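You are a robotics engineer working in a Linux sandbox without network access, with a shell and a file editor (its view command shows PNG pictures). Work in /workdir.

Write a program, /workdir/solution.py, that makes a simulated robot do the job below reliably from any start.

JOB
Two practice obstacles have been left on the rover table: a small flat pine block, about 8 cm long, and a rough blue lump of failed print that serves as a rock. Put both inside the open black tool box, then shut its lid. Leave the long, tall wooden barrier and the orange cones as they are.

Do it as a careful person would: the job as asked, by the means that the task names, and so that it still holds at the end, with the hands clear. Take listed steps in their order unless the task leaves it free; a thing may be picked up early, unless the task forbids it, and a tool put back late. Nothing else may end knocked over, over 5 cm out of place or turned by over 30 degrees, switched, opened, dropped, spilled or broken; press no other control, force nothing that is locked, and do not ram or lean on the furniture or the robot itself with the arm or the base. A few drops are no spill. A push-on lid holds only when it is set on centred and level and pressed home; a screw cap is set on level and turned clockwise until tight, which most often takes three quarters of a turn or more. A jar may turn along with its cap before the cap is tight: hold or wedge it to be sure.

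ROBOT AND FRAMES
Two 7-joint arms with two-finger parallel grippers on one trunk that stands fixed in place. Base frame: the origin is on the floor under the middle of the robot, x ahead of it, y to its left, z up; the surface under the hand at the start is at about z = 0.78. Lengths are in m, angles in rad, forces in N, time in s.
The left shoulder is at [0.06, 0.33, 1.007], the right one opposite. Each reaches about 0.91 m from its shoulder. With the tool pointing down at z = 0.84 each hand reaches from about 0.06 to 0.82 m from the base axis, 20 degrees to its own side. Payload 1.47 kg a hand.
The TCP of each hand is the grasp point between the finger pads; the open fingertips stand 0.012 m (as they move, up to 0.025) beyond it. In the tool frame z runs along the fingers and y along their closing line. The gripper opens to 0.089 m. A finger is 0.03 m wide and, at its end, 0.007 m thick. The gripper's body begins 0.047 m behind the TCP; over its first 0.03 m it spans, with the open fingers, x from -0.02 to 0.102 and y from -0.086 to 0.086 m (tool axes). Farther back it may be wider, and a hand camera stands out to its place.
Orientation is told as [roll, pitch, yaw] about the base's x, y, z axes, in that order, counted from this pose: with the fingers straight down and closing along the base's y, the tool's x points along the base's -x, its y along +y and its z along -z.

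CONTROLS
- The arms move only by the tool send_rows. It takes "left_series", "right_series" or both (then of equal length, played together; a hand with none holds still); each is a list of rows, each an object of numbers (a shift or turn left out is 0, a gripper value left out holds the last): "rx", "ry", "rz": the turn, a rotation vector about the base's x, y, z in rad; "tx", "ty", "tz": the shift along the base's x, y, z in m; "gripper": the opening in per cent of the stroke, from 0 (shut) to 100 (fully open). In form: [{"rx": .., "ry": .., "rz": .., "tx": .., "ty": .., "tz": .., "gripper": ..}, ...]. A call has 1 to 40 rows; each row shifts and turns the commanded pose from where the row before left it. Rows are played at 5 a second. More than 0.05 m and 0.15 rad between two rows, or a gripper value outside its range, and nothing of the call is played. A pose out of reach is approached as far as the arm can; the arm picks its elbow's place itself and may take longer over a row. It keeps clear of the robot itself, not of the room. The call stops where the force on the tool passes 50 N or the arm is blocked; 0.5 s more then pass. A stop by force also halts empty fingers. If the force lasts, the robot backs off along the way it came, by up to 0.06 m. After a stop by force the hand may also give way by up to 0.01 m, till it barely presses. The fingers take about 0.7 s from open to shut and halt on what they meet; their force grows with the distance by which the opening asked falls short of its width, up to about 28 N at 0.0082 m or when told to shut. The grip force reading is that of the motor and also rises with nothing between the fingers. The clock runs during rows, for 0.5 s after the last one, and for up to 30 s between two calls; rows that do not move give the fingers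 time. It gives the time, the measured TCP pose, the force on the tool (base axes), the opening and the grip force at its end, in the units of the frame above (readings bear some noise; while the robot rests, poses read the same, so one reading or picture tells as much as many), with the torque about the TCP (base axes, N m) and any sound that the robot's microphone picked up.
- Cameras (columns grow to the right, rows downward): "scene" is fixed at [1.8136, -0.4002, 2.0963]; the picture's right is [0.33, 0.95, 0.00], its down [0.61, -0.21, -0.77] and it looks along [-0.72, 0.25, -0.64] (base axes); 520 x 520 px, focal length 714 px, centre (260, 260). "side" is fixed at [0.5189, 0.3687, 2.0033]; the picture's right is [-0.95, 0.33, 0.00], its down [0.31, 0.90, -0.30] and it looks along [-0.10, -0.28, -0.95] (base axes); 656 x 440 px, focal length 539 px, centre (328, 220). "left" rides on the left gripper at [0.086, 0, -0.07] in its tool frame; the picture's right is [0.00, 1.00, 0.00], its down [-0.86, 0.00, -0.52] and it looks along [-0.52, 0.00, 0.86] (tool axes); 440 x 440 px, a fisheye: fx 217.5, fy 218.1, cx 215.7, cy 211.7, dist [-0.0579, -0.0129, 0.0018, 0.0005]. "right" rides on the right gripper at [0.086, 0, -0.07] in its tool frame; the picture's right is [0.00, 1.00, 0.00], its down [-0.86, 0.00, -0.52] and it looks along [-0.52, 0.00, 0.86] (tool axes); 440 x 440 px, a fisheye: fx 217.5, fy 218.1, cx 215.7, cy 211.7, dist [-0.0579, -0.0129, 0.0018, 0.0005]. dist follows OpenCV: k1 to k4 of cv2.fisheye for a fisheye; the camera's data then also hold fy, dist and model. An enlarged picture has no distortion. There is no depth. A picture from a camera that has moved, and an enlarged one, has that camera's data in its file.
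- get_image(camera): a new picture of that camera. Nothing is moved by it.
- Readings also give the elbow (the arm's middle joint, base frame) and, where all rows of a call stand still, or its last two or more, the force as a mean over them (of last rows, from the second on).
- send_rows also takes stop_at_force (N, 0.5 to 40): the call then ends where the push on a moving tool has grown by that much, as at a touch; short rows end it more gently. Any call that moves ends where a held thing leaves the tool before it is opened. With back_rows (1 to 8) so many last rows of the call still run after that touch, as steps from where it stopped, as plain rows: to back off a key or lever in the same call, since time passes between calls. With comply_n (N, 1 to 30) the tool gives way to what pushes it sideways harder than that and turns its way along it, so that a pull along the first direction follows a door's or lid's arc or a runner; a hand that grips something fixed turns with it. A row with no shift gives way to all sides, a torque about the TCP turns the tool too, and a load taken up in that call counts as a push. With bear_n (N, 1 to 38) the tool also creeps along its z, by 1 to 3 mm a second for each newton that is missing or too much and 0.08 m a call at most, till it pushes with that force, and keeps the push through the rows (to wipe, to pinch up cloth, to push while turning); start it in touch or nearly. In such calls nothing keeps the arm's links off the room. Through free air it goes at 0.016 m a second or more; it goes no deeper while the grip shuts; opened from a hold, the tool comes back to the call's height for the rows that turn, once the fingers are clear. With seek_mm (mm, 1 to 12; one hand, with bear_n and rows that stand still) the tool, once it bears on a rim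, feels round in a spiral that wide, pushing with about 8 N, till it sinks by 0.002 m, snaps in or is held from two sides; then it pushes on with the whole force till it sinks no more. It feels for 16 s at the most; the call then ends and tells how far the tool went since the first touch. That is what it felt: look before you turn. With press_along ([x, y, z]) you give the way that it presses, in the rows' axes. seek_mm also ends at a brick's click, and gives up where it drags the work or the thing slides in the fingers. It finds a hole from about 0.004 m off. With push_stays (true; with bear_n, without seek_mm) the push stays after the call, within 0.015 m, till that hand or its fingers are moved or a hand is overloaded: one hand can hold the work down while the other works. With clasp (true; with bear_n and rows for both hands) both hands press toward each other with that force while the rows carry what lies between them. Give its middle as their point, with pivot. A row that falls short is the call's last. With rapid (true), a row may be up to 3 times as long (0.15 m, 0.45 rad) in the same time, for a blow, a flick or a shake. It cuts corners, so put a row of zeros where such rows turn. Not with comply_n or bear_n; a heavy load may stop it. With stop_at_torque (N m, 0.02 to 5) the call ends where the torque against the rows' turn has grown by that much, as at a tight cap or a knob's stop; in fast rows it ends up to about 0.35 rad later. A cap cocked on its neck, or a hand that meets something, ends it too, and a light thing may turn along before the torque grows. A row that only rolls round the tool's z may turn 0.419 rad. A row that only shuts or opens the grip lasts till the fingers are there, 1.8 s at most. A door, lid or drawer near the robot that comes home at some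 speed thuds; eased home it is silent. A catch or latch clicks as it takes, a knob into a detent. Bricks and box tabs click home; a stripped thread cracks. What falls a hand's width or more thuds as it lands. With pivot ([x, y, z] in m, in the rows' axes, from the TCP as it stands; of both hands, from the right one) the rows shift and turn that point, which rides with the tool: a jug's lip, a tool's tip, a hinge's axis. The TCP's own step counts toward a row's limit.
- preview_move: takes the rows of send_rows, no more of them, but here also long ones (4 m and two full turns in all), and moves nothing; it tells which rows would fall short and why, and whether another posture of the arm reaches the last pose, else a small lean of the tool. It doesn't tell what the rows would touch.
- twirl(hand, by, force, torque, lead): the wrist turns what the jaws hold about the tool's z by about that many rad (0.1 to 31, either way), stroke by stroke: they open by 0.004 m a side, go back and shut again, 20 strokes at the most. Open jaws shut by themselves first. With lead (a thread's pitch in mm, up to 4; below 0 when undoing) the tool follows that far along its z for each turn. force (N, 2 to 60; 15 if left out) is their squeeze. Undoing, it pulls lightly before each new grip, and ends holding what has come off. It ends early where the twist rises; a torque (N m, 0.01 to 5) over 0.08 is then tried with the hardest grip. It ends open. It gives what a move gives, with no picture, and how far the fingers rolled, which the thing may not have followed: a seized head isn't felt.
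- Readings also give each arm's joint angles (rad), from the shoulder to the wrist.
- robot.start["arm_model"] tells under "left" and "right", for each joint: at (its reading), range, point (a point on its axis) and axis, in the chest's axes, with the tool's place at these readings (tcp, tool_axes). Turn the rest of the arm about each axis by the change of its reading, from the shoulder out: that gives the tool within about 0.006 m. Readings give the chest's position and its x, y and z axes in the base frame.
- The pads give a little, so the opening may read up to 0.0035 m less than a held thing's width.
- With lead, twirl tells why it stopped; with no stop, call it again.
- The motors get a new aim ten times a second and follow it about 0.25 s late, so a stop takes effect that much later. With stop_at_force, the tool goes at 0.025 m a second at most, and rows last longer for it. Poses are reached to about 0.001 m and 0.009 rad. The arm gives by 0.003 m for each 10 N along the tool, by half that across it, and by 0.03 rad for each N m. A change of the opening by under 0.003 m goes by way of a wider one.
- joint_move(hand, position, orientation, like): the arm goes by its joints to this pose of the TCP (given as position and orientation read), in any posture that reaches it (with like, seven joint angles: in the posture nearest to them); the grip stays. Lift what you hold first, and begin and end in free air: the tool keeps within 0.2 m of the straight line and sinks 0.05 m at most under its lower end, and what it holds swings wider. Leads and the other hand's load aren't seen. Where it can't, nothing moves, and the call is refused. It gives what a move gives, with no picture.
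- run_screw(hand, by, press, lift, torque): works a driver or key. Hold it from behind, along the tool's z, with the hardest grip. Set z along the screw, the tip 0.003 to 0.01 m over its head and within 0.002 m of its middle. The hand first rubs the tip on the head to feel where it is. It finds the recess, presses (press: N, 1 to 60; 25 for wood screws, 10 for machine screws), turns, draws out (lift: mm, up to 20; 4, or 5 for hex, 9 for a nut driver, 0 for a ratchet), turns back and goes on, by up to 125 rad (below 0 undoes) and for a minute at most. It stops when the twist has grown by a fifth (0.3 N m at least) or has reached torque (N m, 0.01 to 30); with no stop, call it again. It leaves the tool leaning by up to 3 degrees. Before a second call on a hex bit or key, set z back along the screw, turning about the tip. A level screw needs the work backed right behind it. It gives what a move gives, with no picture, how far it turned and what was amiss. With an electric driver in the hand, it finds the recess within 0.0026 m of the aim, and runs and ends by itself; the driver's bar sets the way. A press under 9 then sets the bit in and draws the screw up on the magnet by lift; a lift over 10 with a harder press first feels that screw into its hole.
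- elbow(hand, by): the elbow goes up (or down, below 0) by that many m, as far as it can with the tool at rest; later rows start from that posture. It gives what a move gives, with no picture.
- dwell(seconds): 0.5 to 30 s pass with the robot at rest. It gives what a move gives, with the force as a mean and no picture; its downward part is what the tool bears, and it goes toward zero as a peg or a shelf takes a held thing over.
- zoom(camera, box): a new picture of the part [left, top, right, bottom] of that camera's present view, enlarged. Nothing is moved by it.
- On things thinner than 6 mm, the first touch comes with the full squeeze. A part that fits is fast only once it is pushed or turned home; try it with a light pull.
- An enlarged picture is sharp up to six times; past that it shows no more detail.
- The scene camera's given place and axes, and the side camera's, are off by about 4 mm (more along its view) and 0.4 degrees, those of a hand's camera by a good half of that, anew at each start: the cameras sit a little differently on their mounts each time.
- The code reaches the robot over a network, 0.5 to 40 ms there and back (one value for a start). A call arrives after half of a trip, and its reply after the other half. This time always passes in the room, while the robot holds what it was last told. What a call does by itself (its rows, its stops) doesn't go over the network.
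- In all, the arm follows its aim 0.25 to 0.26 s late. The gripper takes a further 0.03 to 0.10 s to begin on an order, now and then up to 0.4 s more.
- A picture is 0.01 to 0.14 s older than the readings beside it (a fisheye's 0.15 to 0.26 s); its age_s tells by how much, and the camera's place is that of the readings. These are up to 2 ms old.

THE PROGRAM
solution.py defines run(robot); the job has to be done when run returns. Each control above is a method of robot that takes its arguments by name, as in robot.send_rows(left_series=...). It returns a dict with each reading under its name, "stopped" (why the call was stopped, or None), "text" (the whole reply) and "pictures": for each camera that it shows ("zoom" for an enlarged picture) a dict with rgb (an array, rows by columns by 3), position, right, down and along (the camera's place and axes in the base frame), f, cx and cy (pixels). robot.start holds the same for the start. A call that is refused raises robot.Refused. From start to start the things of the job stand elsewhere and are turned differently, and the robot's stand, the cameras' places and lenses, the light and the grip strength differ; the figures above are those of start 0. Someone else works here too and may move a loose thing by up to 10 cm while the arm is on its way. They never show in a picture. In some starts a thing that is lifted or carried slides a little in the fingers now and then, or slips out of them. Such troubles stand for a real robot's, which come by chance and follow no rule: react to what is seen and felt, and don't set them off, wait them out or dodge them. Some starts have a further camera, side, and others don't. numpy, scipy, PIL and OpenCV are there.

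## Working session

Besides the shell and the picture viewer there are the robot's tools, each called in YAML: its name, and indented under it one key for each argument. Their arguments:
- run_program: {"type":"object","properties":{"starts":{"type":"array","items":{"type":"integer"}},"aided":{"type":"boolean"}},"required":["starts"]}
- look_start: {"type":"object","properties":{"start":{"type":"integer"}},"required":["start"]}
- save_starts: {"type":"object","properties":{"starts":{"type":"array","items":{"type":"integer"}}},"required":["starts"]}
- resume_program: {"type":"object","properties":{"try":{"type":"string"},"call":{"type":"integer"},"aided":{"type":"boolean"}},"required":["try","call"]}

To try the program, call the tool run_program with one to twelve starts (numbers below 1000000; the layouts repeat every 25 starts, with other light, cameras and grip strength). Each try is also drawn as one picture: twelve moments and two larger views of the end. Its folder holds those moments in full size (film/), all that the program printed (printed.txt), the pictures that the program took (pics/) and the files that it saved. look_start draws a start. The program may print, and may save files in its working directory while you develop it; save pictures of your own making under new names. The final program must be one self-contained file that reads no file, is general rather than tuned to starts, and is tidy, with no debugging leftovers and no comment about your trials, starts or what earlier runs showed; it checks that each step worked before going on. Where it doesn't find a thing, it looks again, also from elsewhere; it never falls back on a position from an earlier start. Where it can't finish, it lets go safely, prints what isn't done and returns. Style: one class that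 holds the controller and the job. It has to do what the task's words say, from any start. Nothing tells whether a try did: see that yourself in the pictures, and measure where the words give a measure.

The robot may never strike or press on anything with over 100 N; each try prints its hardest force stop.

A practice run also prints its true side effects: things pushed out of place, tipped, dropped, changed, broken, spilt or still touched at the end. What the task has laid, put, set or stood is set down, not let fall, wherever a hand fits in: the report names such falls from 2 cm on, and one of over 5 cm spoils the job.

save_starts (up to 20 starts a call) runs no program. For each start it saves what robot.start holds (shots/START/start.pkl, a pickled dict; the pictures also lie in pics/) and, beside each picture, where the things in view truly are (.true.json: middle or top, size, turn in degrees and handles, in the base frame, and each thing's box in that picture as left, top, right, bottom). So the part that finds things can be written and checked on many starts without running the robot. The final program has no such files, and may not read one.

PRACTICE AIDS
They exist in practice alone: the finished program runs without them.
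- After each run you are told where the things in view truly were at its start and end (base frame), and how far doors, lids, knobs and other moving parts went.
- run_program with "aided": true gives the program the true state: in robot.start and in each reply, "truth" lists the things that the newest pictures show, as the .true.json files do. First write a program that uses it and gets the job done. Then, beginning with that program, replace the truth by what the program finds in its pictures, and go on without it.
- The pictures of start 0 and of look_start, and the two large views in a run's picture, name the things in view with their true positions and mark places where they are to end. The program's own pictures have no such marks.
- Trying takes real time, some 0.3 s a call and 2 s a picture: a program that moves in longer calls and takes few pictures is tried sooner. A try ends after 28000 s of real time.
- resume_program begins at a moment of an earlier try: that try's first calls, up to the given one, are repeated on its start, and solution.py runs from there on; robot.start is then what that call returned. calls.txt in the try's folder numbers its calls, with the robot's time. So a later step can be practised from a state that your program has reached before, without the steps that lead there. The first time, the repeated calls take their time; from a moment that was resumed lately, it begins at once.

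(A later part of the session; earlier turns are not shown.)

run_program:
  starts: [0]
  aided: true

```text
start 0: the program ran to its end; ended at 198 s after 127 calls; force stops 0; side effects: none; picture: runs/006_start0/film.png
truly, at the start (base frame, m): pine block middle [0.39, -0.2, 0.789], turned 180.0 degrees; tool box top [0.709, 0.054, 0.784], turned 132.0 degrees; failed print middle [0.342, 0.334, 0.792], turned 178.0 degrees; tool box lid middle [0.578, -0.062, 0.997], turned to 105.0 degrees (shut 0.0, open 105.0)
truly, at the end (base frame, m): tool box lid middle [0.713, 0.057, 0.947], turned to -0.0 degrees (shut 0.0, open 105.0); rover power switch middle [0.392, 0.754, 0.836], turned to -12.0 degrees (shut -12.0, open 12.0); rover go button middle [0.45, 0.745, 0.838], slid to -0.0 (shut 0.0, open 0.003); marker cone middle [0.42, -0.7, 0.824], turned -95.0 degrees; rover right wheel middle [0.357, 0.76, 0.812], turned to 0.0 degrees (shut 0.0, open 360.0)
truly, parts that move: tool box lid turns from 0 (shut) to 105 (open) degrees: 105 at the start, -0 to 105 on the way, -0 at the end; rover power switch turns from -12 (shut) to 12 (open) degrees: -12 at the start, -12 to -12 on the way, -12 at the end; rover go button slides from 0 (shut) to 3 (open) mm: -0 at the start, -0 to -0 on the way, -0 at the end; rover right wheel turns from 0 (shut) to 360 (open) degrees: 0 at the start, 0 to 0 on the way, 0 at the end; rover left wheel turns from 0 (shut) to 360 (open) degrees: 0 at the start, 0 to 0 on the way, 0 at the end
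 left 1 [-0.88 -0.34  0.05  1.71  0.02  1.78  1.32]
blue lump left grasp 0.045 0.02 [ 2.24 -0.27  0.07 -0.  ] 0.024
blue lump right grasp 0.014 0.01 [ 2.62  0.11 -0.05 -0.16] -0.029
route left 1 [ 1.54 -1.11 -1.1   2.18 -0.74  1.85  0.76]
  off [-0.07  0.04  0.03  0.    0.03 -0.02 -0.04]
  off [-0.03  0.06 -0.    0.01  0.03 -0.04 -0.04]
close blue lump [(array([0.3429, 0.3326, 0.783 ]), -2, array([0.034, 0.03 ]))]
blue lump left grasp 0.033 0.022 [ 2.14 -0.18 -0.   -0.02] 0.023
blue lump right grasp -0.054 -0.065 [ 0.2  -0.5   0.1  -0.09] -0.031
route left 1 [ 1.66 -1.33 -1.01  2.26 -0.87  1.94  0.93]
close blue lump [(array([0.3433, 0.3327, 0.783 ]), -2, array([0.034, 0.03 ]))]
close blue lump [(array([0.3418, 0.3332, 0.783 ]), 0, array([0.037, 0.03 ]))]
at grasp [ 0.0007  0.0008 -0.0004]
width 0.03 [0.4, -0.1, 0.4]
lifted 0.03 [-0.4, 0.1, -0.5]
set 0.02271759320763507 [-0.13 -0.01  3.65 -0.03 -0.06  0.23 -0.22]
route left 3 [ 0.3   0.84  0.26  0.76 -0.19  1.81  0.14]
  off [-0.09  0.05  0.01  0.01  0.05 -0.05 -0.05]
  off [ 0.12  0.   -0.13  0.    0.01 -0.   -0.01]
  off [ 0.03 -0.01 -0.07  0.01  0.04 -0.01 -0.02]
box [0.7109 0.0527 5.4359] 105.0 0.73
  ! 141.2 send_rows stopped in row 16 (left hand): the force on the tool changed by as much as was asked; the commanded pose now lies on the row's line, as far along as the tool got None
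at floor [ 0.0009 -0.0017  0.0004] [0.6, -0.1, 1.0] 0.03
close blue lump [(array([0.6207, 0.1449, 0.787 ]), -19, array([0.039, 0.033]))]
route left 1 [-0.88 -0.34  0.05  1.71  0.02  1.78  1.32]
  off [ 0.05 -0.   -0.06  0.    0.   -0.    0.  ]
box [0.712  0.0527 5.4334] 105.0 0.72
lid left 0.02937339478459982 [-0.03  0.42 -0.09 -0.11  0.02]
route left 4 [ 1.23  0.86 -0.01  1.43 -1.49  1.88  0.7 ]
  off [-0.22 -0.    0.22  0.   -0.01  0.    0.01]
box [0.7122 0.0526 5.4332] 105.0 0.68
at handle [-0.0006  0.0003 -0.0008] [-0.1, -0.1, 0.1]
handle 0.0225 [-1.0, -0.2, 3.0] [-0.11, 0.11, 0.01]
2 0.0225 [-2.4, -2.1, 1.2] [-0.06, -0.07, 0.41] 90.9
4 0.0221 [-1.5, -0.3, -2.3] [-0.15, 0.17, 0.07] 74.4
6 0.0221 [1.3, -1.6, -2.5] [-0.04, 0.13, 0.06] 60.0
8 0.0221 [-2.0, 1.2, -8.6] [-0.31, -0.01, 0.18] 44.5
10 0.0221 [-1.8, -0.8, -9.0] [0.06, 0.23, 0.12] 31.6
12 0.0221 [-1.7, -1.6, -7.3] [-0.18, 0.17, -0.18] 16.5
  ! 189.7 send_rows None click
14 0.0221 [1.8, -2.4, -3.8] [-0.25, 0.22, -0.11] 0.4
route left 1 [-0.88 -0.34  0.05  1.71  0.02  1.78  1.32]
  off [ 0.18 -0.01 -0.18  0.01  0.01 -0.01 -0.  ]
box [0.7151 0.0561 5.4249] -0.5 0.71
```

View /workdir/runs/006_start0/film.png

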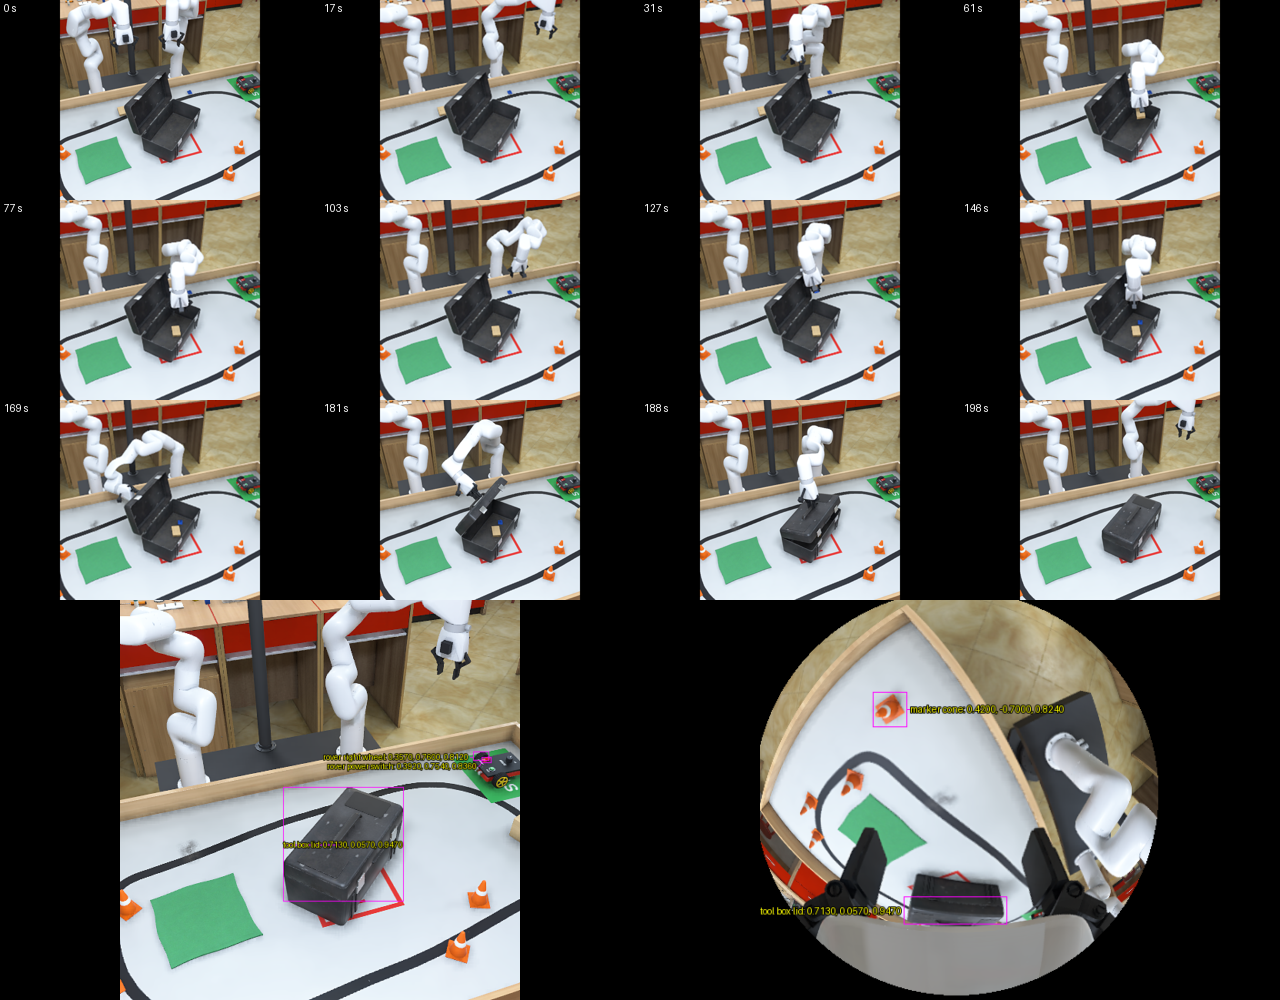

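```bash
cd /workdir; head -42 runs/006_start0/printed.txt | cut -c1-170
```

```text
box [0.7109 0.0537 5.4348] 105.0 0.71
route left 1 [-0.88 -0.34  0.05  1.71  0.02  1.78  1.32]
route right 1 [-0.88 -0.34  0.05  1.71  0.02  1.78  1.32]
box [0.7114 0.0541 5.4345] 105.0 0.71
pine block left grasp 0.038 0.025 [ 2.43  0.   -0.   -0.  ] 0.022
pine block right grasp 0.043 0.025 [ 1.18 -0.08 -0.   -0.  ] -0.06
route left 3 [ 1.02  0.5  -0.    1.34  0.    1.3  -2.13]
  off [-0.18  0.    0.18 -0.01  0.    0.01 -0.01]
  off [-0.06 -0.    0.08  0.   -0.02  0.    0.  ]
close pine block [(array([ 0.392 , -0.1985,  0.789 ]), 0, array([0.08 , 0.052]))]
close pine block [(array([ 0.392, -0.199,  0.789]), 0, array([0.08 , 0.054]))]
at grasp [ 0.0006 -0.0002  0.0002]
width 0.0501 [-0.6, -0.2, 0.0]
lifted 0.0501 [-0.2, 0.4, -0.2]
set 0.02225922844066191 [-0.04  0.01  3.75 -0.08  0.05  0.01  0.13]
route left 3 [-0.01  1.06  1.15  0.73 -1.03  1.69  0.4 ]
  off [ 0.01 -0.03 -0.08  0.    0.07 -0.03 -0.01]
box [0.7109 0.0533 5.4353] 105.0 0.76
  ! 72.1 send_rows stopped in row 13 (left hand): the force on the tool changed by as much as was asked; the commanded pose now lies on the row's line, as far along as th
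at floor [0.0008 0.0006 0.0031] [0.1, -0.3, 0.2] 0.0501
close pine block [(array([0.6921, 0.0865, 0.793 ]), -14, array([0.083, 0.056]))]
route left 1 [-0.88 -0.34  0.05  1.71  0.02  1.78  1.32]
blue lump left grasp 0.045 0.02 [ 2.24 -0.27  0.07 -0.  ] 0.024
blue lump right grasp 0.014 0.01 [ 2.62  0.11 -0.05 -0.16] -0.029
route left 1 [ 1.54 -1.11 -1.1   2.18 -0.74  1.85  0.76]
  off [-0.07  0.04  0.03  0.    0.03 -0.02 -0.04]
  off [-0.03  0.06 -0.    0.01  0.03 -0.04 -0.04]
close blue lump [(array([0.3429, 0.3326, 0.783 ]), -2, array([0.034, 0.03 ]))]
blue lump left grasp 0.033 0.022 [ 2.14 -0.18 -0.   -0.02] 0.023
blue lump right grasp -0.054 -0.065 [ 0.2  -0.5   0.1  -0.09] -0.031
route left 1 [ 1.66 -1.33 -1.01  2.26 -0.87  1.94  0.93]
close blue lump [(array([0.3433, 0.3327, 0.783 ]), -2, array([0.034, 0.03 ]))]
close blue lump [(array([0.3418, 0.3332, 0.783 ]), 0, array([0.037, 0.03 ]))]
at grasp [ 0.0007  0.0008 -0.0004]
width 0.03 [0.4, -0.1, 0.4]
lifted 0.03 [-0.4, 0.1, -0.5]
set 0.02271759320763507 [-0.13 -0.01  3.65 -0.03 -0.06  0.23 -0.22]
route left 3 [ 0.3   0.84  0.26  0.76 -0.19  1.81  0.14]
  off [-0.09  0.05  0.01  0.01  0.05 -0.05 -0.05]
  off [ 0.12  0.   -0.13  0.    0.01 -0.   -0.01]
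  off [ 0.03 -0.01 -0.07  0.01  0.04 -0.01 -0.02]
box [0.7109 0.0527 5.4359] 105.0 0.73
```

```bash
cd /workdir/dev; wc -l p_*.py; cat p_head.py; cat p_plan.py
```

```text
   80 p_head.py
  181 p_job.py
  341 p_plan.py
  253 p_see.py
  855 total
"""Put the pine block and the blue failed print into the tool box, then shut its lid."""

import cv2
import numpy as np
from scipy.ndimage import map_coordinates
from scipy.spatial.transform import Rotation

HANDS = {"left": 1, "right": -1}
UP = np.array([0.0, 0.0, 1.0])
TOOL_DOWN = np.diag([-1.0, 1.0, -1.0])
STROKE = 0.089

# The rover table: its top, the top of its border, and a height that clears all that stands on it.
TABLE_Z, BORDER_Z, CLUTTER_Z = 0.78, 0.865, 0.88

# The tool box. Box axes: x along the hinge, y from the hinge to the latches, z up.
# Lid axes: the box's axes when the lid is shut, with the origin on the hinge.
FLOOR_Z, RIM_Z = 0.784, 0.903
HINGE = np.array([0.0, -0.106, 0.904])
LID_OPEN = np.radians(105)
LID_TOP = 0.055
HANDLE = np.array([0.0, 0.106, 0.076])
HANDLE_WIDTH, HANDLE_OPENING = 0.02, 0.052
# Outlines as rounded rectangles: half length, half width, corner radius, height.
TUB_RINGS = [(0.1936, 0.0971, 0.012, 0.781), (0.1992, 0.1027, 0.012, 0.9005)]
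LID_RINGS = [(0.2, 0.1034, 0.012, 0.002), (0.1963, 0.0998, 0.012, 0.0476), (0.19, 0.095, 0.007, 0.054)]

SIZES = {"pine block": (0.08, 0.05, 0.018), "blue lump": (0.036, 0.03, 0.024)}
# The height of the middle of each thing's outline: the lump is a thin plate with strands on top.
SEEN_HEIGHT = {"pine block": 0.009, "blue lump": 0.003}

# Taking up and setting down: the fingertips' gap to the floor, the heights of a stroke's
# poses, and how much the fingers open to let go.
TIP_GAP = 0.002
RISES = np.array([0, 0.025, 0.055, 0.09, 0.13, 0.17])
LET_GO = 0.014

# The right arm as capsules (link, one end, other end, radius); the left one is its mirror image.
ARM_CAPSULES = [
    (1, (0, 0.085, 0), (0, 0.085, 0.07), 0.06),
    (1, (0, 0.04, 0.14), (0, 0, 0.24), 0.062),
    (2, (0.0525, 0.025, 0), (0.0525, -0.075, 0), 0.064),
    (3, (0.05, -0.07, -0.31), (0, -0.03, -0.23), 0.064),
    (4, (0, 0, -0.19), (0, 0, -0.14), 0.056),
    (4, (0, -0.025, -0.11), (0, -0.06, 0), 0.052),
    (4, (0, -0.025, 0), (0, 0.005, 0), 0.054),
    (5, (-0.04, 0, -0.005), (-0.076, 0, -0.01), 0.052),
    (5, (-0.076, 0, 0.02), (-0.076, 0, 0.08), 0.047),
    (5, (-0.04, 0, 0.03), (-0.04, 0, 0.03), 0.047),
]
PALM_CAPSULES = [
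    ((0, 0.03, -0.068), (0, 0.012, -0.13), 0.03),
    ((0, -0.03, -0.068), (0, -0.012, -0.13), 0.03),
    ((0, 0.012, -0.135), (0, -0.012, -0.135), 0.04),
    ((0, 0, -0.072), (0, 0, -0.072), 0.028),
    ((0, 0.048, -0.16), (0, 0.048, -0.16), 0.014),
    ((0, -0.048, -0.16), (0, -0.048, -0.16), 0.014),
    ((-0.043, 0, -0.088), (-0.043, 0, -0.118), 0.024),
    ((0.092, 0, -0.083), (0.092, 0, -0.083), 0.022),
    ((0.072, 0, -0.102), (0.04, 0, -0.13), 0.014),
]
# Joint ranges that keep an arm from stretching out or folding onto itself.
ELBOW_RANGE, WRIST_RANGE = (0.42, 2.8), (-0.3, 2.95)


class ToolBoxJob:
    """Finds the things, plans the arms' ways round the open lid, and does the job."""

    def __init__(self, robot):
        self.robot = robot
        self.state = dict(robot.start)
        self.rng = np.random.default_rng(0)
        self.arms = {hand: self.read_arm(hand) for hand in HANDS}
        self.border = None
        self.box = None
        self.lid = LID_OPEN
        self.things = {}
        self.aims = {}
        self.cameras = list(robot.start["pictures"])
        self.rests = {}

    # ------------------------------------------------------------------ geometry

    @staticmethod
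    def turn(axis, angle):
        """Rotation matrices about one unit axis, for one angle or an array of them."""
        cross = np.cross(np.eye(3), axis)
        angle = np.asarray(angle, float)[..., None, None]
        return np.eye(3) + np.sin(angle) * cross + (1 - np.cos(angle)) * (cross @ cross)

    @staticmethod
    def unit(vector):
        return vector / np.linalg.norm(vector, axis=-1, keepdims=True)

    @staticmethod
    def beads(first, last, radius):
        """Spheres (x, y, z, radius) that fill a capsule."""
        count = 1 + int(np.ceil(np.linalg.norm(np.subtract(last, first)) / (0.9 * radius)))
        return [(*centre, radius) for centre in np.linspace(first, last, count)]

    @staticmethod
    def slab_distance(points, centre, half):
        over = np.abs(points - centre) - half
        return np.linalg.norm(np.maximum(over, 0), axis=-1) + np.minimum(over.max(-1), 0)

    @staticmethod
    def rod_distance(points, first, last):
        along = np.subtract(last, first)
        share = np.clip((points - first) @ along / (along @ along), 0, 1)
        return np.linalg.norm(points - first - share[..., None] * along, axis=-1)

    def box_frame(self):
        return np.array([self.box[0], self.box[1], 0.0]), self.turn(UP, self.box[2])

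    # ------------------------------------------------------------------ the arms

    def read_arm(self, hand):
        """The arm's axes and its links' spheres in the base frame, at the start's readings."""
        model = self.state["arm_model"][hand]
        origin, chest = np.array(self.state["chest position"]), np.array(self.state["chest axes"])
        points = origin + np.array(model["point"]) @ chest
        axes = self.unit(np.array(model["axis"]) @ chest)
        tool = Rotation.from_matrix((np.array(model["tool_axes"]) @ chest).T).as_matrix()
        upper = self.unit(points[2] - points[1])
        fore = axes[4] * np.sign(axes[4] @ (points[4] - points[3]))
        frames = {1: (points[1], axes[1], upper), 2: (points[2], axes[3], upper),
                  3: (points[4], axes[3], fore), 4: (points[4], axes[5], fore),
                  5: (points[5], axes[5], tool[:, 2])}
        links, spheres = [], []
        for link, first, last, radius in ARM_CAPSULES:
            at, y, z = frames[link]
            for bead in self.beads(first, last, radius):
                links.append(link)
                spheres.append([*(at + np.array(bead[:3]) @ [np.cross(y, z), -HANDS[hand] * y, z]), radius])
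        limits = np.array(model["range"]) + [0.08, -0.08]
        limits[3], limits[5] = ELBOW_RANGE, WRIST_RANGE
        return {"zero": np.array(model["at"]), "limits": limits, "points": points, "axes": axes,
                "tcp": origin + np.array(model["tcp"]) @ chest, "tool": tool,
                "links": np.array(links), "spheres": np.array(spheres)}

    def joints(self, hand):
        return np.array(self.state[hand + "_joint angles"])

    def pose(self, hand):
        turned = Rotation.from_euler("xyz", self.state[hand + "_orientation"]).as_matrix()
        return np.array(self.state[hand + "_position"]), turned @ TOOL_DOWN

    def chain(self, hand, postures):
        """How each link is turned and shifted from the start, for an array of postures."""
        arm = self.arms[hand]
        turned, shift, turns, shifts = np.eye(3), 0.0, [], []
        for angle, axis, point in zip((postures - arm["zero"]).T, arm["axes"], arm["points"]):
            further = turned @ self.turn(axis, angle)
            shift, turned = shift + (turned - further) @ point, further
            turns.append(turned)
            shifts.append(shift)
        return np.stack(turns, 1), np.stack(shifts, 1)

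    def forward(self, hand, postures):
        """TCP places, tool axes and Jacobians."""
        arm = self.arms[hand]
        turns, shifts = self.chain(hand, postures)
        tcp = turns[:, 6] @ arm["tcp"] + shifts[:, 6]
        axes = np.einsum("nkij,kj->nki", turns, arm["axes"])
        points = np.einsum("nkij,kj->nki", turns, arm["points"]) + shifts
        jacobian = np.concatenate([np.cross(axes, tcp[:, None] - points), axes], 2)
        return tcp, turns[:, 6] @ arm["tool"], jacobian.transpose(0, 2, 1)

    def inverse(self, hand, postures, places, tools, steps):
        """The postures nearest to the given ones that reach the poses, and what they miss by."""
        limits = self.arms[hand]["limits"]
        for step in range(steps + 1):
            tcp, tool, jacobian = self.forward(hand, postures)
            twist = Rotation.from_matrix(tools @ tool.transpose(0, 2, 1)).as_rotvec()
            error = np.concatenate([places - tcp, twist], 1)
            if step == steps:
                return postures, np.abs(error).max(1)
            across = jacobian.transpose(0, 2, 1)
            change = (across @ np.linalg.solve(jacobian @ across + 1e-4 * np.eye(6), error[..., None]))[..., 0]
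            change *= 0.5 / np.maximum(np.abs(change).max(1, keepdims=True), 0.5)
            postures = np.clip(postures + change, limits[:, 0], limits[:, 1])

    @staticmethod
    def fingertip(width):
        """How far the fingertips stand beyond the TCP at this opening."""
        return 0.025 - 0.013 * (width / STROKE) ** 3

    def body(self, hand, postures, width, load=()):
        """Centres, radii and parts ("arm", "palm", "finger", "load") of the spheres round an arm."""
        arm = self.arms[hand]
        palm = [bead for capsule in PALM_CAPSULES for bead in self.beads(*capsule)]
        fingers = []
        for side in (1, -1):
            knuckle = (0, side * (0.038 + 0.4 * width), -0.062)
            palm += self.beads(knuckle, (0, side * 0.045, -0.09), 0.017)
            palm += self.beads(knuckle, (0, side * (width / 2 + 0.01), -0.033), 0.016)
            for x in (-0.008, 0.008):
                fingers += self.beads((x, side * (width / 2 + 0.007), -0.012),
                                      (x, side * (width / 2 + 0.003), self.fingertip(width) - 0.008), 0.01)
        own = np.array(palm + fingers + list(load))
        rest = np.concatenate([arm["spheres"][:, :3], arm["tcp"] + own[:, :3] @ arm["tool"].T])
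        links = np.concatenate([arm["links"], np.full(len(own), 6)])
        parts = np.repeat(["arm", "palm", "finger", "load"], [len(arm["links"]), len(palm), len(fingers), len(load)])
        turns, shifts = self.chain(hand, postures)
        centres = np.concatenate([rest[links == link] @ turns[:, link].transpose(0, 2, 1) + shifts[:, link, None]
                                  for link in range(1, 7)], 1)
        return centres, np.concatenate([arm["spheres"][:, 3], own[:, 3]]), parts, links

    # ------------------------------------------------------------------ planning

    def clearance(self, hand, postures, width, load=(), touching=None, lid=None):
        """The free room round the arm in each posture.

        touching names what the fingers are meant to meet: "lid", or the thing that they
        take up or set down. Without it the whole hand keeps above all that is on the table.
        """
        centres, radii, parts, links = self.body(hand, postures, width, load)
        tips = (parts == "finger") | (parts == "load")
        origin, axes = self.box_frame()
        local = (centres - origin) @ axes

        depth = np.clip(RIM_Z - local[..., 2], 0, None)
        over = np.abs(local[..., :2]) - [0.186, 0.089] + 0.047 * depth[..., None]
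        wall = np.abs(np.linalg.norm(np.maximum(over, 0), axis=-1) + np.minimum(over.max(-1), 0) - 0.01) - 0.005
        above = local[..., 2] - RIM_Z
        room = np.hypot(np.maximum(wall, 0), np.maximum(above, 0)) + np.minimum(np.maximum(wall, above), 0)

        on_lid = (local - HINGE) @ self.turn([1, 0, 0], self.lid if lid is None else lid)
        to_lid = np.minimum(self.slab_distance(on_lid, [0, 0.108, 0.025], [0.2, 0.106, 0.031]),
                            self.slab_distance(on_lid, [0, 0.106, 0.07], [0.078, 0.012, 0.017]))
        if touching == "lid":
            to_lid = np.where(tips, 1.0, to_lid + np.where(parts == "arm", 0, 0.012))
        room = np.minimum(room, to_lid)

        low = touching in SIZES
        ground = np.where(low & (links >= 5), np.where(tips, 0, TABLE_Z), CLUTTER_Z - 0.02)
        room = np.minimum(room, centres[..., 2] - ground)
        room = np.minimum(room, self.slab_distance(centres[..., ::2], [self.border - 0.012, 0], [0.012, BORDER_Z]))
        for name, thing in self.things.items():
            if low and name != touching:
                near = (centres - thing["centre"]) @ self.turn(UP, thing["yaw"])
                room = np.minimum(room, self.slab_distance(near, 0, thing["size"] / 2))

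        other = "left" if hand == "right" else "right"
        turns, shifts = self.chain(other, self.joints(other)[None])
        corners = np.einsum("kij,kj->ki", turns[0], self.arms[other]["points"]) + shifts[0]
        line = [corners[1] - 0.3 * UP, corners[1], corners[3], corners[4], corners[6], self.pose(other)[0]]
        for first, last in zip(line, line[1:]):
            room = np.minimum(room, self.rod_distance(centres, first, last) - 0.11)
        room = np.minimum(room, np.linalg.norm(centres[..., :2], axis=-1) - np.where(centres[..., 2] > 1.45, 0.12, 0.05))
        shoulder = self.arms[hand]["points"][1]
        room = np.minimum(room, np.where(links >= 4, self.rod_distance(centres, shoulder - 0.3 * UP, shoulder) - 0.11, 1))
        return (room - radii).min(1)

    def search(self, hand, low, high, poses, merit):
        """Evolve the parameters of a stroke together with the arm's posture for it.

        poses(parameters) gives the stroke's TCP places and tool axes, merit(parameters, postures)
        its worth and its clearance. Returns the best stroke, or None if the arm reaches none.
        """
        low, high = np.array(low, float), np.array(high, float)
        limits, shoulder = self.arms[hand]["limits"], self.arms[hand]["points"][1]
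        params = self.rng.uniform(low, high, (1200, len(low)))
        seeds = self.rng.uniform([-0.9, -0.2, -1.3, 0.7, -1.3, 0.6, -2.6], [0.9, 1.2, 1.3, 2.2, 1.3, 2.3, 2.6], (len(params), 7))
        toward = poses(params)[0][:, 0] - shoulder
        seeds[:, 0] += -HANDS[hand] * np.arctan2(toward[:, 1], toward[:, 0])
        kept = None
        for spread in (0.14, 0.1, 0.07, 0.05, 0.035, 0.025, 0.015, 0):
            places, tools = poses(params)
            postures, miss = self.inverse(hand, seeds, places[:, 0], tools[:, 0], 8 if kept else 20)
            track = [postures]
            for index in range(1, places.shape[1]):
                postures, more = self.inverse(hand, postures, places[:, index], tools[:, index], 3)
                miss = np.maximum(miss, more)
                track.append(postures)
            track = np.stack(track, 1)
            steady = np.abs(np.diff(track, axis=1)).max((1, 2)) < 0.45
            useful = np.argsort(np.where(steady, miss, 9))[:max(60, np.sum(steady & (miss < 0.002)))]
            params, track, miss = params[useful], track[useful], np.where(steady, miss, 1)[useful]
            worth, room = merit(params, track)
            spare = np.minimum(track - limits[:, 0], limits[:, 1] - track).min(1)
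            worth = worth - 0.03 * np.maximum(0.2 - spare, 0).sum(1) - 0.0004 * (track[:, 0, [2, 4]] ** 2).sum(1)
            found = [worth - np.where(miss < 0.002, 0, 1 + miss), room, params, track]
            if kept:
                found = [np.concatenate(pair) for pair in zip(found, kept)]
            order = np.argsort(-found[0])[:24]
            kept = [values[order] for values in found]
            params = np.repeat(kept[2], 14, 0)
            params = np.clip(params + spread * (high - low) * self.rng.normal(size=params.shape) * self.rng.random((len(params), 1)), low, high)
            seeds = np.repeat(kept[3][:, 0], 14, 0) + 2 * spread * self.rng.normal(size=(len(params), 7))
        worth, room, params, track = (values[0] for values in kept)
        if worth < -0.5:
            return None
        places, tools = poses(params[None])
        return {"hand": hand, "worth": worth, "room": room, "params": params, "track": track,
                "poses": poses, "places": places[0], "tools": tools[0]}

    def stroke_room(self, hand, tracks, *args, **options):
        return self.clearance(hand, tracks.reshape(-1, 7), *args, **options).reshape(len(tracks), -1)

    def over(self, spots, floor, tools, width, leans):
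        """A stroke that rises from where the fingertips just clear the floor over a spot."""
        tip, ahead = self.fingertip(width), tools[..., 2]
        places = spots - (tip - 0.008) * ahead
        places[:, 2] = floor + TIP_GAP - tip * ahead[:, 2] + 0.015 * np.abs(tools[:, 2, 0])
        ways = np.column_stack([leans, np.ones(len(leans))])
        return places[:, None] + ways[:, None] * RISES[:, None], np.repeat(tools[:, None], len(RISES), 1)

    def plan_grasp(self, hand, name):
        """Parameters: which pair of sides to grip, the tool's pitch, and the lean of the way in."""
        size = self.things[name]["size"]
        quarters = 1 if size[0] < 0.06 else 2
        width = size[1] if quarters == 2 else size[:2].mean()
        opening = min(width + 0.03, STROKE)

        def poses(params):
            thing = self.things[name]
            yaw = thing["yaw"] + np.floor(params[:, 0]) * quarters * np.pi / 2
            tools = self.turn(UP, yaw) @ self.turn([0, 1, 0], params[:, 1]) @ TOOL_DOWN
            return self.over(thing["centre"], TABLE_Z, tools, width, params[:, 2:] + tools[:, :2, 2] / tools[:, 2:, 2])

        def merit(params, tracks):
            room = self.stroke_room(hand, tracks, opening, touching=name).min(1)
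            return np.minimum(room, 0.025) - 0.04 * params[:, 1] ** 2 - 0.05 * (params[:, 2:] ** 2).sum(1), room

        plan = self.search(hand, [0, -0.5, -0.3, -0.3], [3.999, 0.5, 0.3, 0.3], poses, merit)
        return plan and dict(plan, width=width, opening=opening)

    def load_of(self, name, grasp):
        """Spheres round a thing in the axes of the tool that has grasped it."""
        thing = self.things[name]
        x, y = np.maximum(thing["size"][:2] / 2 - 0.011, 0)
        beads = np.array(self.beads((-x, -y, 0), (x, -y, 0), 0.017) + self.beads((-x, y, 0), (x, y, 0), 0.017))
        centres = thing["centre"] * [1, 1, 0] + (TABLE_Z + 0.012) * UP + beads[:, :3] @ self.turn(UP, thing["yaw"]).T
        return np.column_stack([(centres - grasp["places"][0]) @ grasp["tools"][0], beads[:, 3]])

    def plan_set_down(self, name, grasp, load, in_box):
        """Parameters: the spot, the thing's turn and slight tilt, and the lean of the way in."""
        hand, pitch = grasp["hand"], grasp["params"][1]

        def poses(params):
            origin, axes = self.box_frame() if in_box else (np.zeros(3), np.eye(3))
            x, y, yaw, roll, tilt = params[:, :5].T
            tools = axes @ self.turn(UP, yaw) @ self.turn([1, 0, 0], roll) @ self.turn([0, 1, 0], pitch + tilt) @ TOOL_DOWN
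            spots = origin + np.column_stack([x, y]) @ axes[:, :2].T
            return self.over(spots, FLOOR_Z if in_box else TABLE_Z, tools, grasp["width"], params[:, 5:] @ axes[:2, :2].T)

        def merit(params, tracks):
            room = self.stroke_room(hand, tracks, grasp["width"] + LET_GO, load, touching=name).min(1)
            tidy = 0.1 * (params[:, 3:5] ** 2).sum(1) + 0.008 * (params[:, 5:] ** 2).sum(1)
            if in_box:
                return np.minimum(room, 0.03) - tidy, room
            return np.minimum(room, 0.06) - 4 * tidy - 0.1 * HANDS[hand] * params[:, 1], room

        low, high = ([-0.16, -0.06], [0.16, 0.06]) if in_box else ([self.border + 0.09, -0.15], [self.border + 0.25, 0.15])
        return self.search(hand, [*low, -4, -0.2, -0.2, -0.5, -0.5], [*high, 4, 0.2, 0.2, 0.5, 0.5], poses, merit)

    def plan_lid(self, hand):
        """Parameters: the spot on the handle, the camera's side, the tool's lean along the handle,
        and its lean round the handle with the lid open and shut."""
        share = np.concatenate([[0], np.linspace(0, 1, 15), [1]])
        back = np.concatenate([[0.05], np.zeros(15), [0.05]])
        angles = self.lid * (1 - share)

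        def poses(params):
            origin, axes = self.box_frame()
            along, side, lean, first, last = params.T
            tools = self.turn([0, 1, 0], lean) @ self.turn(UP, np.pi * (side > 0)) @ TOOL_DOWN
            tools = self.turn([1, 0, 0], np.outer(first, 1 - share) + np.outer(last, share)) @ tools[:, None]
            tips = np.outer(along, [1, 0, 0]) + [0, HANDLE[1], LID_TOP + 0.006] + np.outer(0.015 * np.abs(np.sin(lean)), UP)
            places = tips[:, None] - tools[..., 2] * (self.fingertip(HANDLE_WIDTH) + back[:, None])
            swing = self.turn([1, 0, 0], angles)
            return origin + (HINGE + np.einsum("kij,nkj->nki", swing, places)) @ axes.T, axes @ swing @ tools

        def merit(params, tracks):
            lid = np.tile(angles[::2], len(tracks))
            room = self.stroke_room(hand, tracks[:, ::2], HANDLE_OPENING, touching="lid", lid=lid).min(1)
            return np.minimum(room, 0.028) - 0.02 * params[:, 2] ** 2 - 0.05 * (params[:, 3:] ** 2).sum(1), room

        return self.search(hand, [-0.035, -1, -0.7, -0.45, -0.45], [0.035, 1, 0.7, 0.45, 0.45], poses, merit)

    def plan_route(self, hand, goal, load):
        """Postures between which the joints can go straight to the goal (two random trees)."""
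        start, width = self.joints(hand), self.state[hand + "_width"]
        ends = np.array([start, goal])
        room_at_ends = self.clearance(hand, ends, width, load)

        def free(first, last):
            postures = np.linspace(first, last, 2 + int(np.abs(last - first).max() / 0.04))
            away = np.abs(postures[:, None, :6] - ends[:, :6]).max(2)
            wanted = np.minimum((room_at_ends + 0.06 * away).min(1) - 0.004, 0.04)
            return (self.clearance(hand, postures, width, load) >= wanted).all()

        if free(start, goal):
            return [goal]
        limits = self.arms[hand]["limits"]
        trees = [[[start]], [[goal]]]
        for attempt in range(3000):
            grown, other = trees[attempt % 2], trees[1 - attempt % 2]
            aim = start + self.rng.random() * (goal - start) + self.rng.normal(size=7) * min(0.25 + attempt / 500, 1)
            aim = np.clip(aim, limits[:, 0], limits[:, 1])
            branch = min(grown, key=lambda path: np.linalg.norm(path[-1] - aim))
            aim = branch[-1] + (aim - branch[-1]) * min(1, 0.7 / np.linalg.norm(aim - branch[-1]))
            if free(branch[-1], aim):
                grown.append(branch + [aim])
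                facing = min(other, key=lambda path: np.linalg.norm(path[-1] - aim))
                if free(aim, facing[-1]):
                    route = grown[-1] + facing[::-1] if attempt % 2 == 0 else facing + grown[-1][::-1]
                    break
        else:
            return None
        for _ in range(40):
            first, last = np.sort(self.rng.uniform(0, len(route) - 1, 2))
            cut = [route[int(at)] + at % 1 * (route[int(at) + 1] - route[int(at)]) for at in (first, last)]
            if int(last) > int(first) and free(*cut):
                route = route[:int(first) + 1] + cut + route[int(last) + 1:]
        short = [0]
        while short[-1] < len(route) - 1:
            short.append(next(index for index in range(len(route) - 1, short[-1], -1)
                              if index == short[-1] + 1 or free(route[short[-1]], route[index])))
        return [route[index] for index in short[1:]]
```

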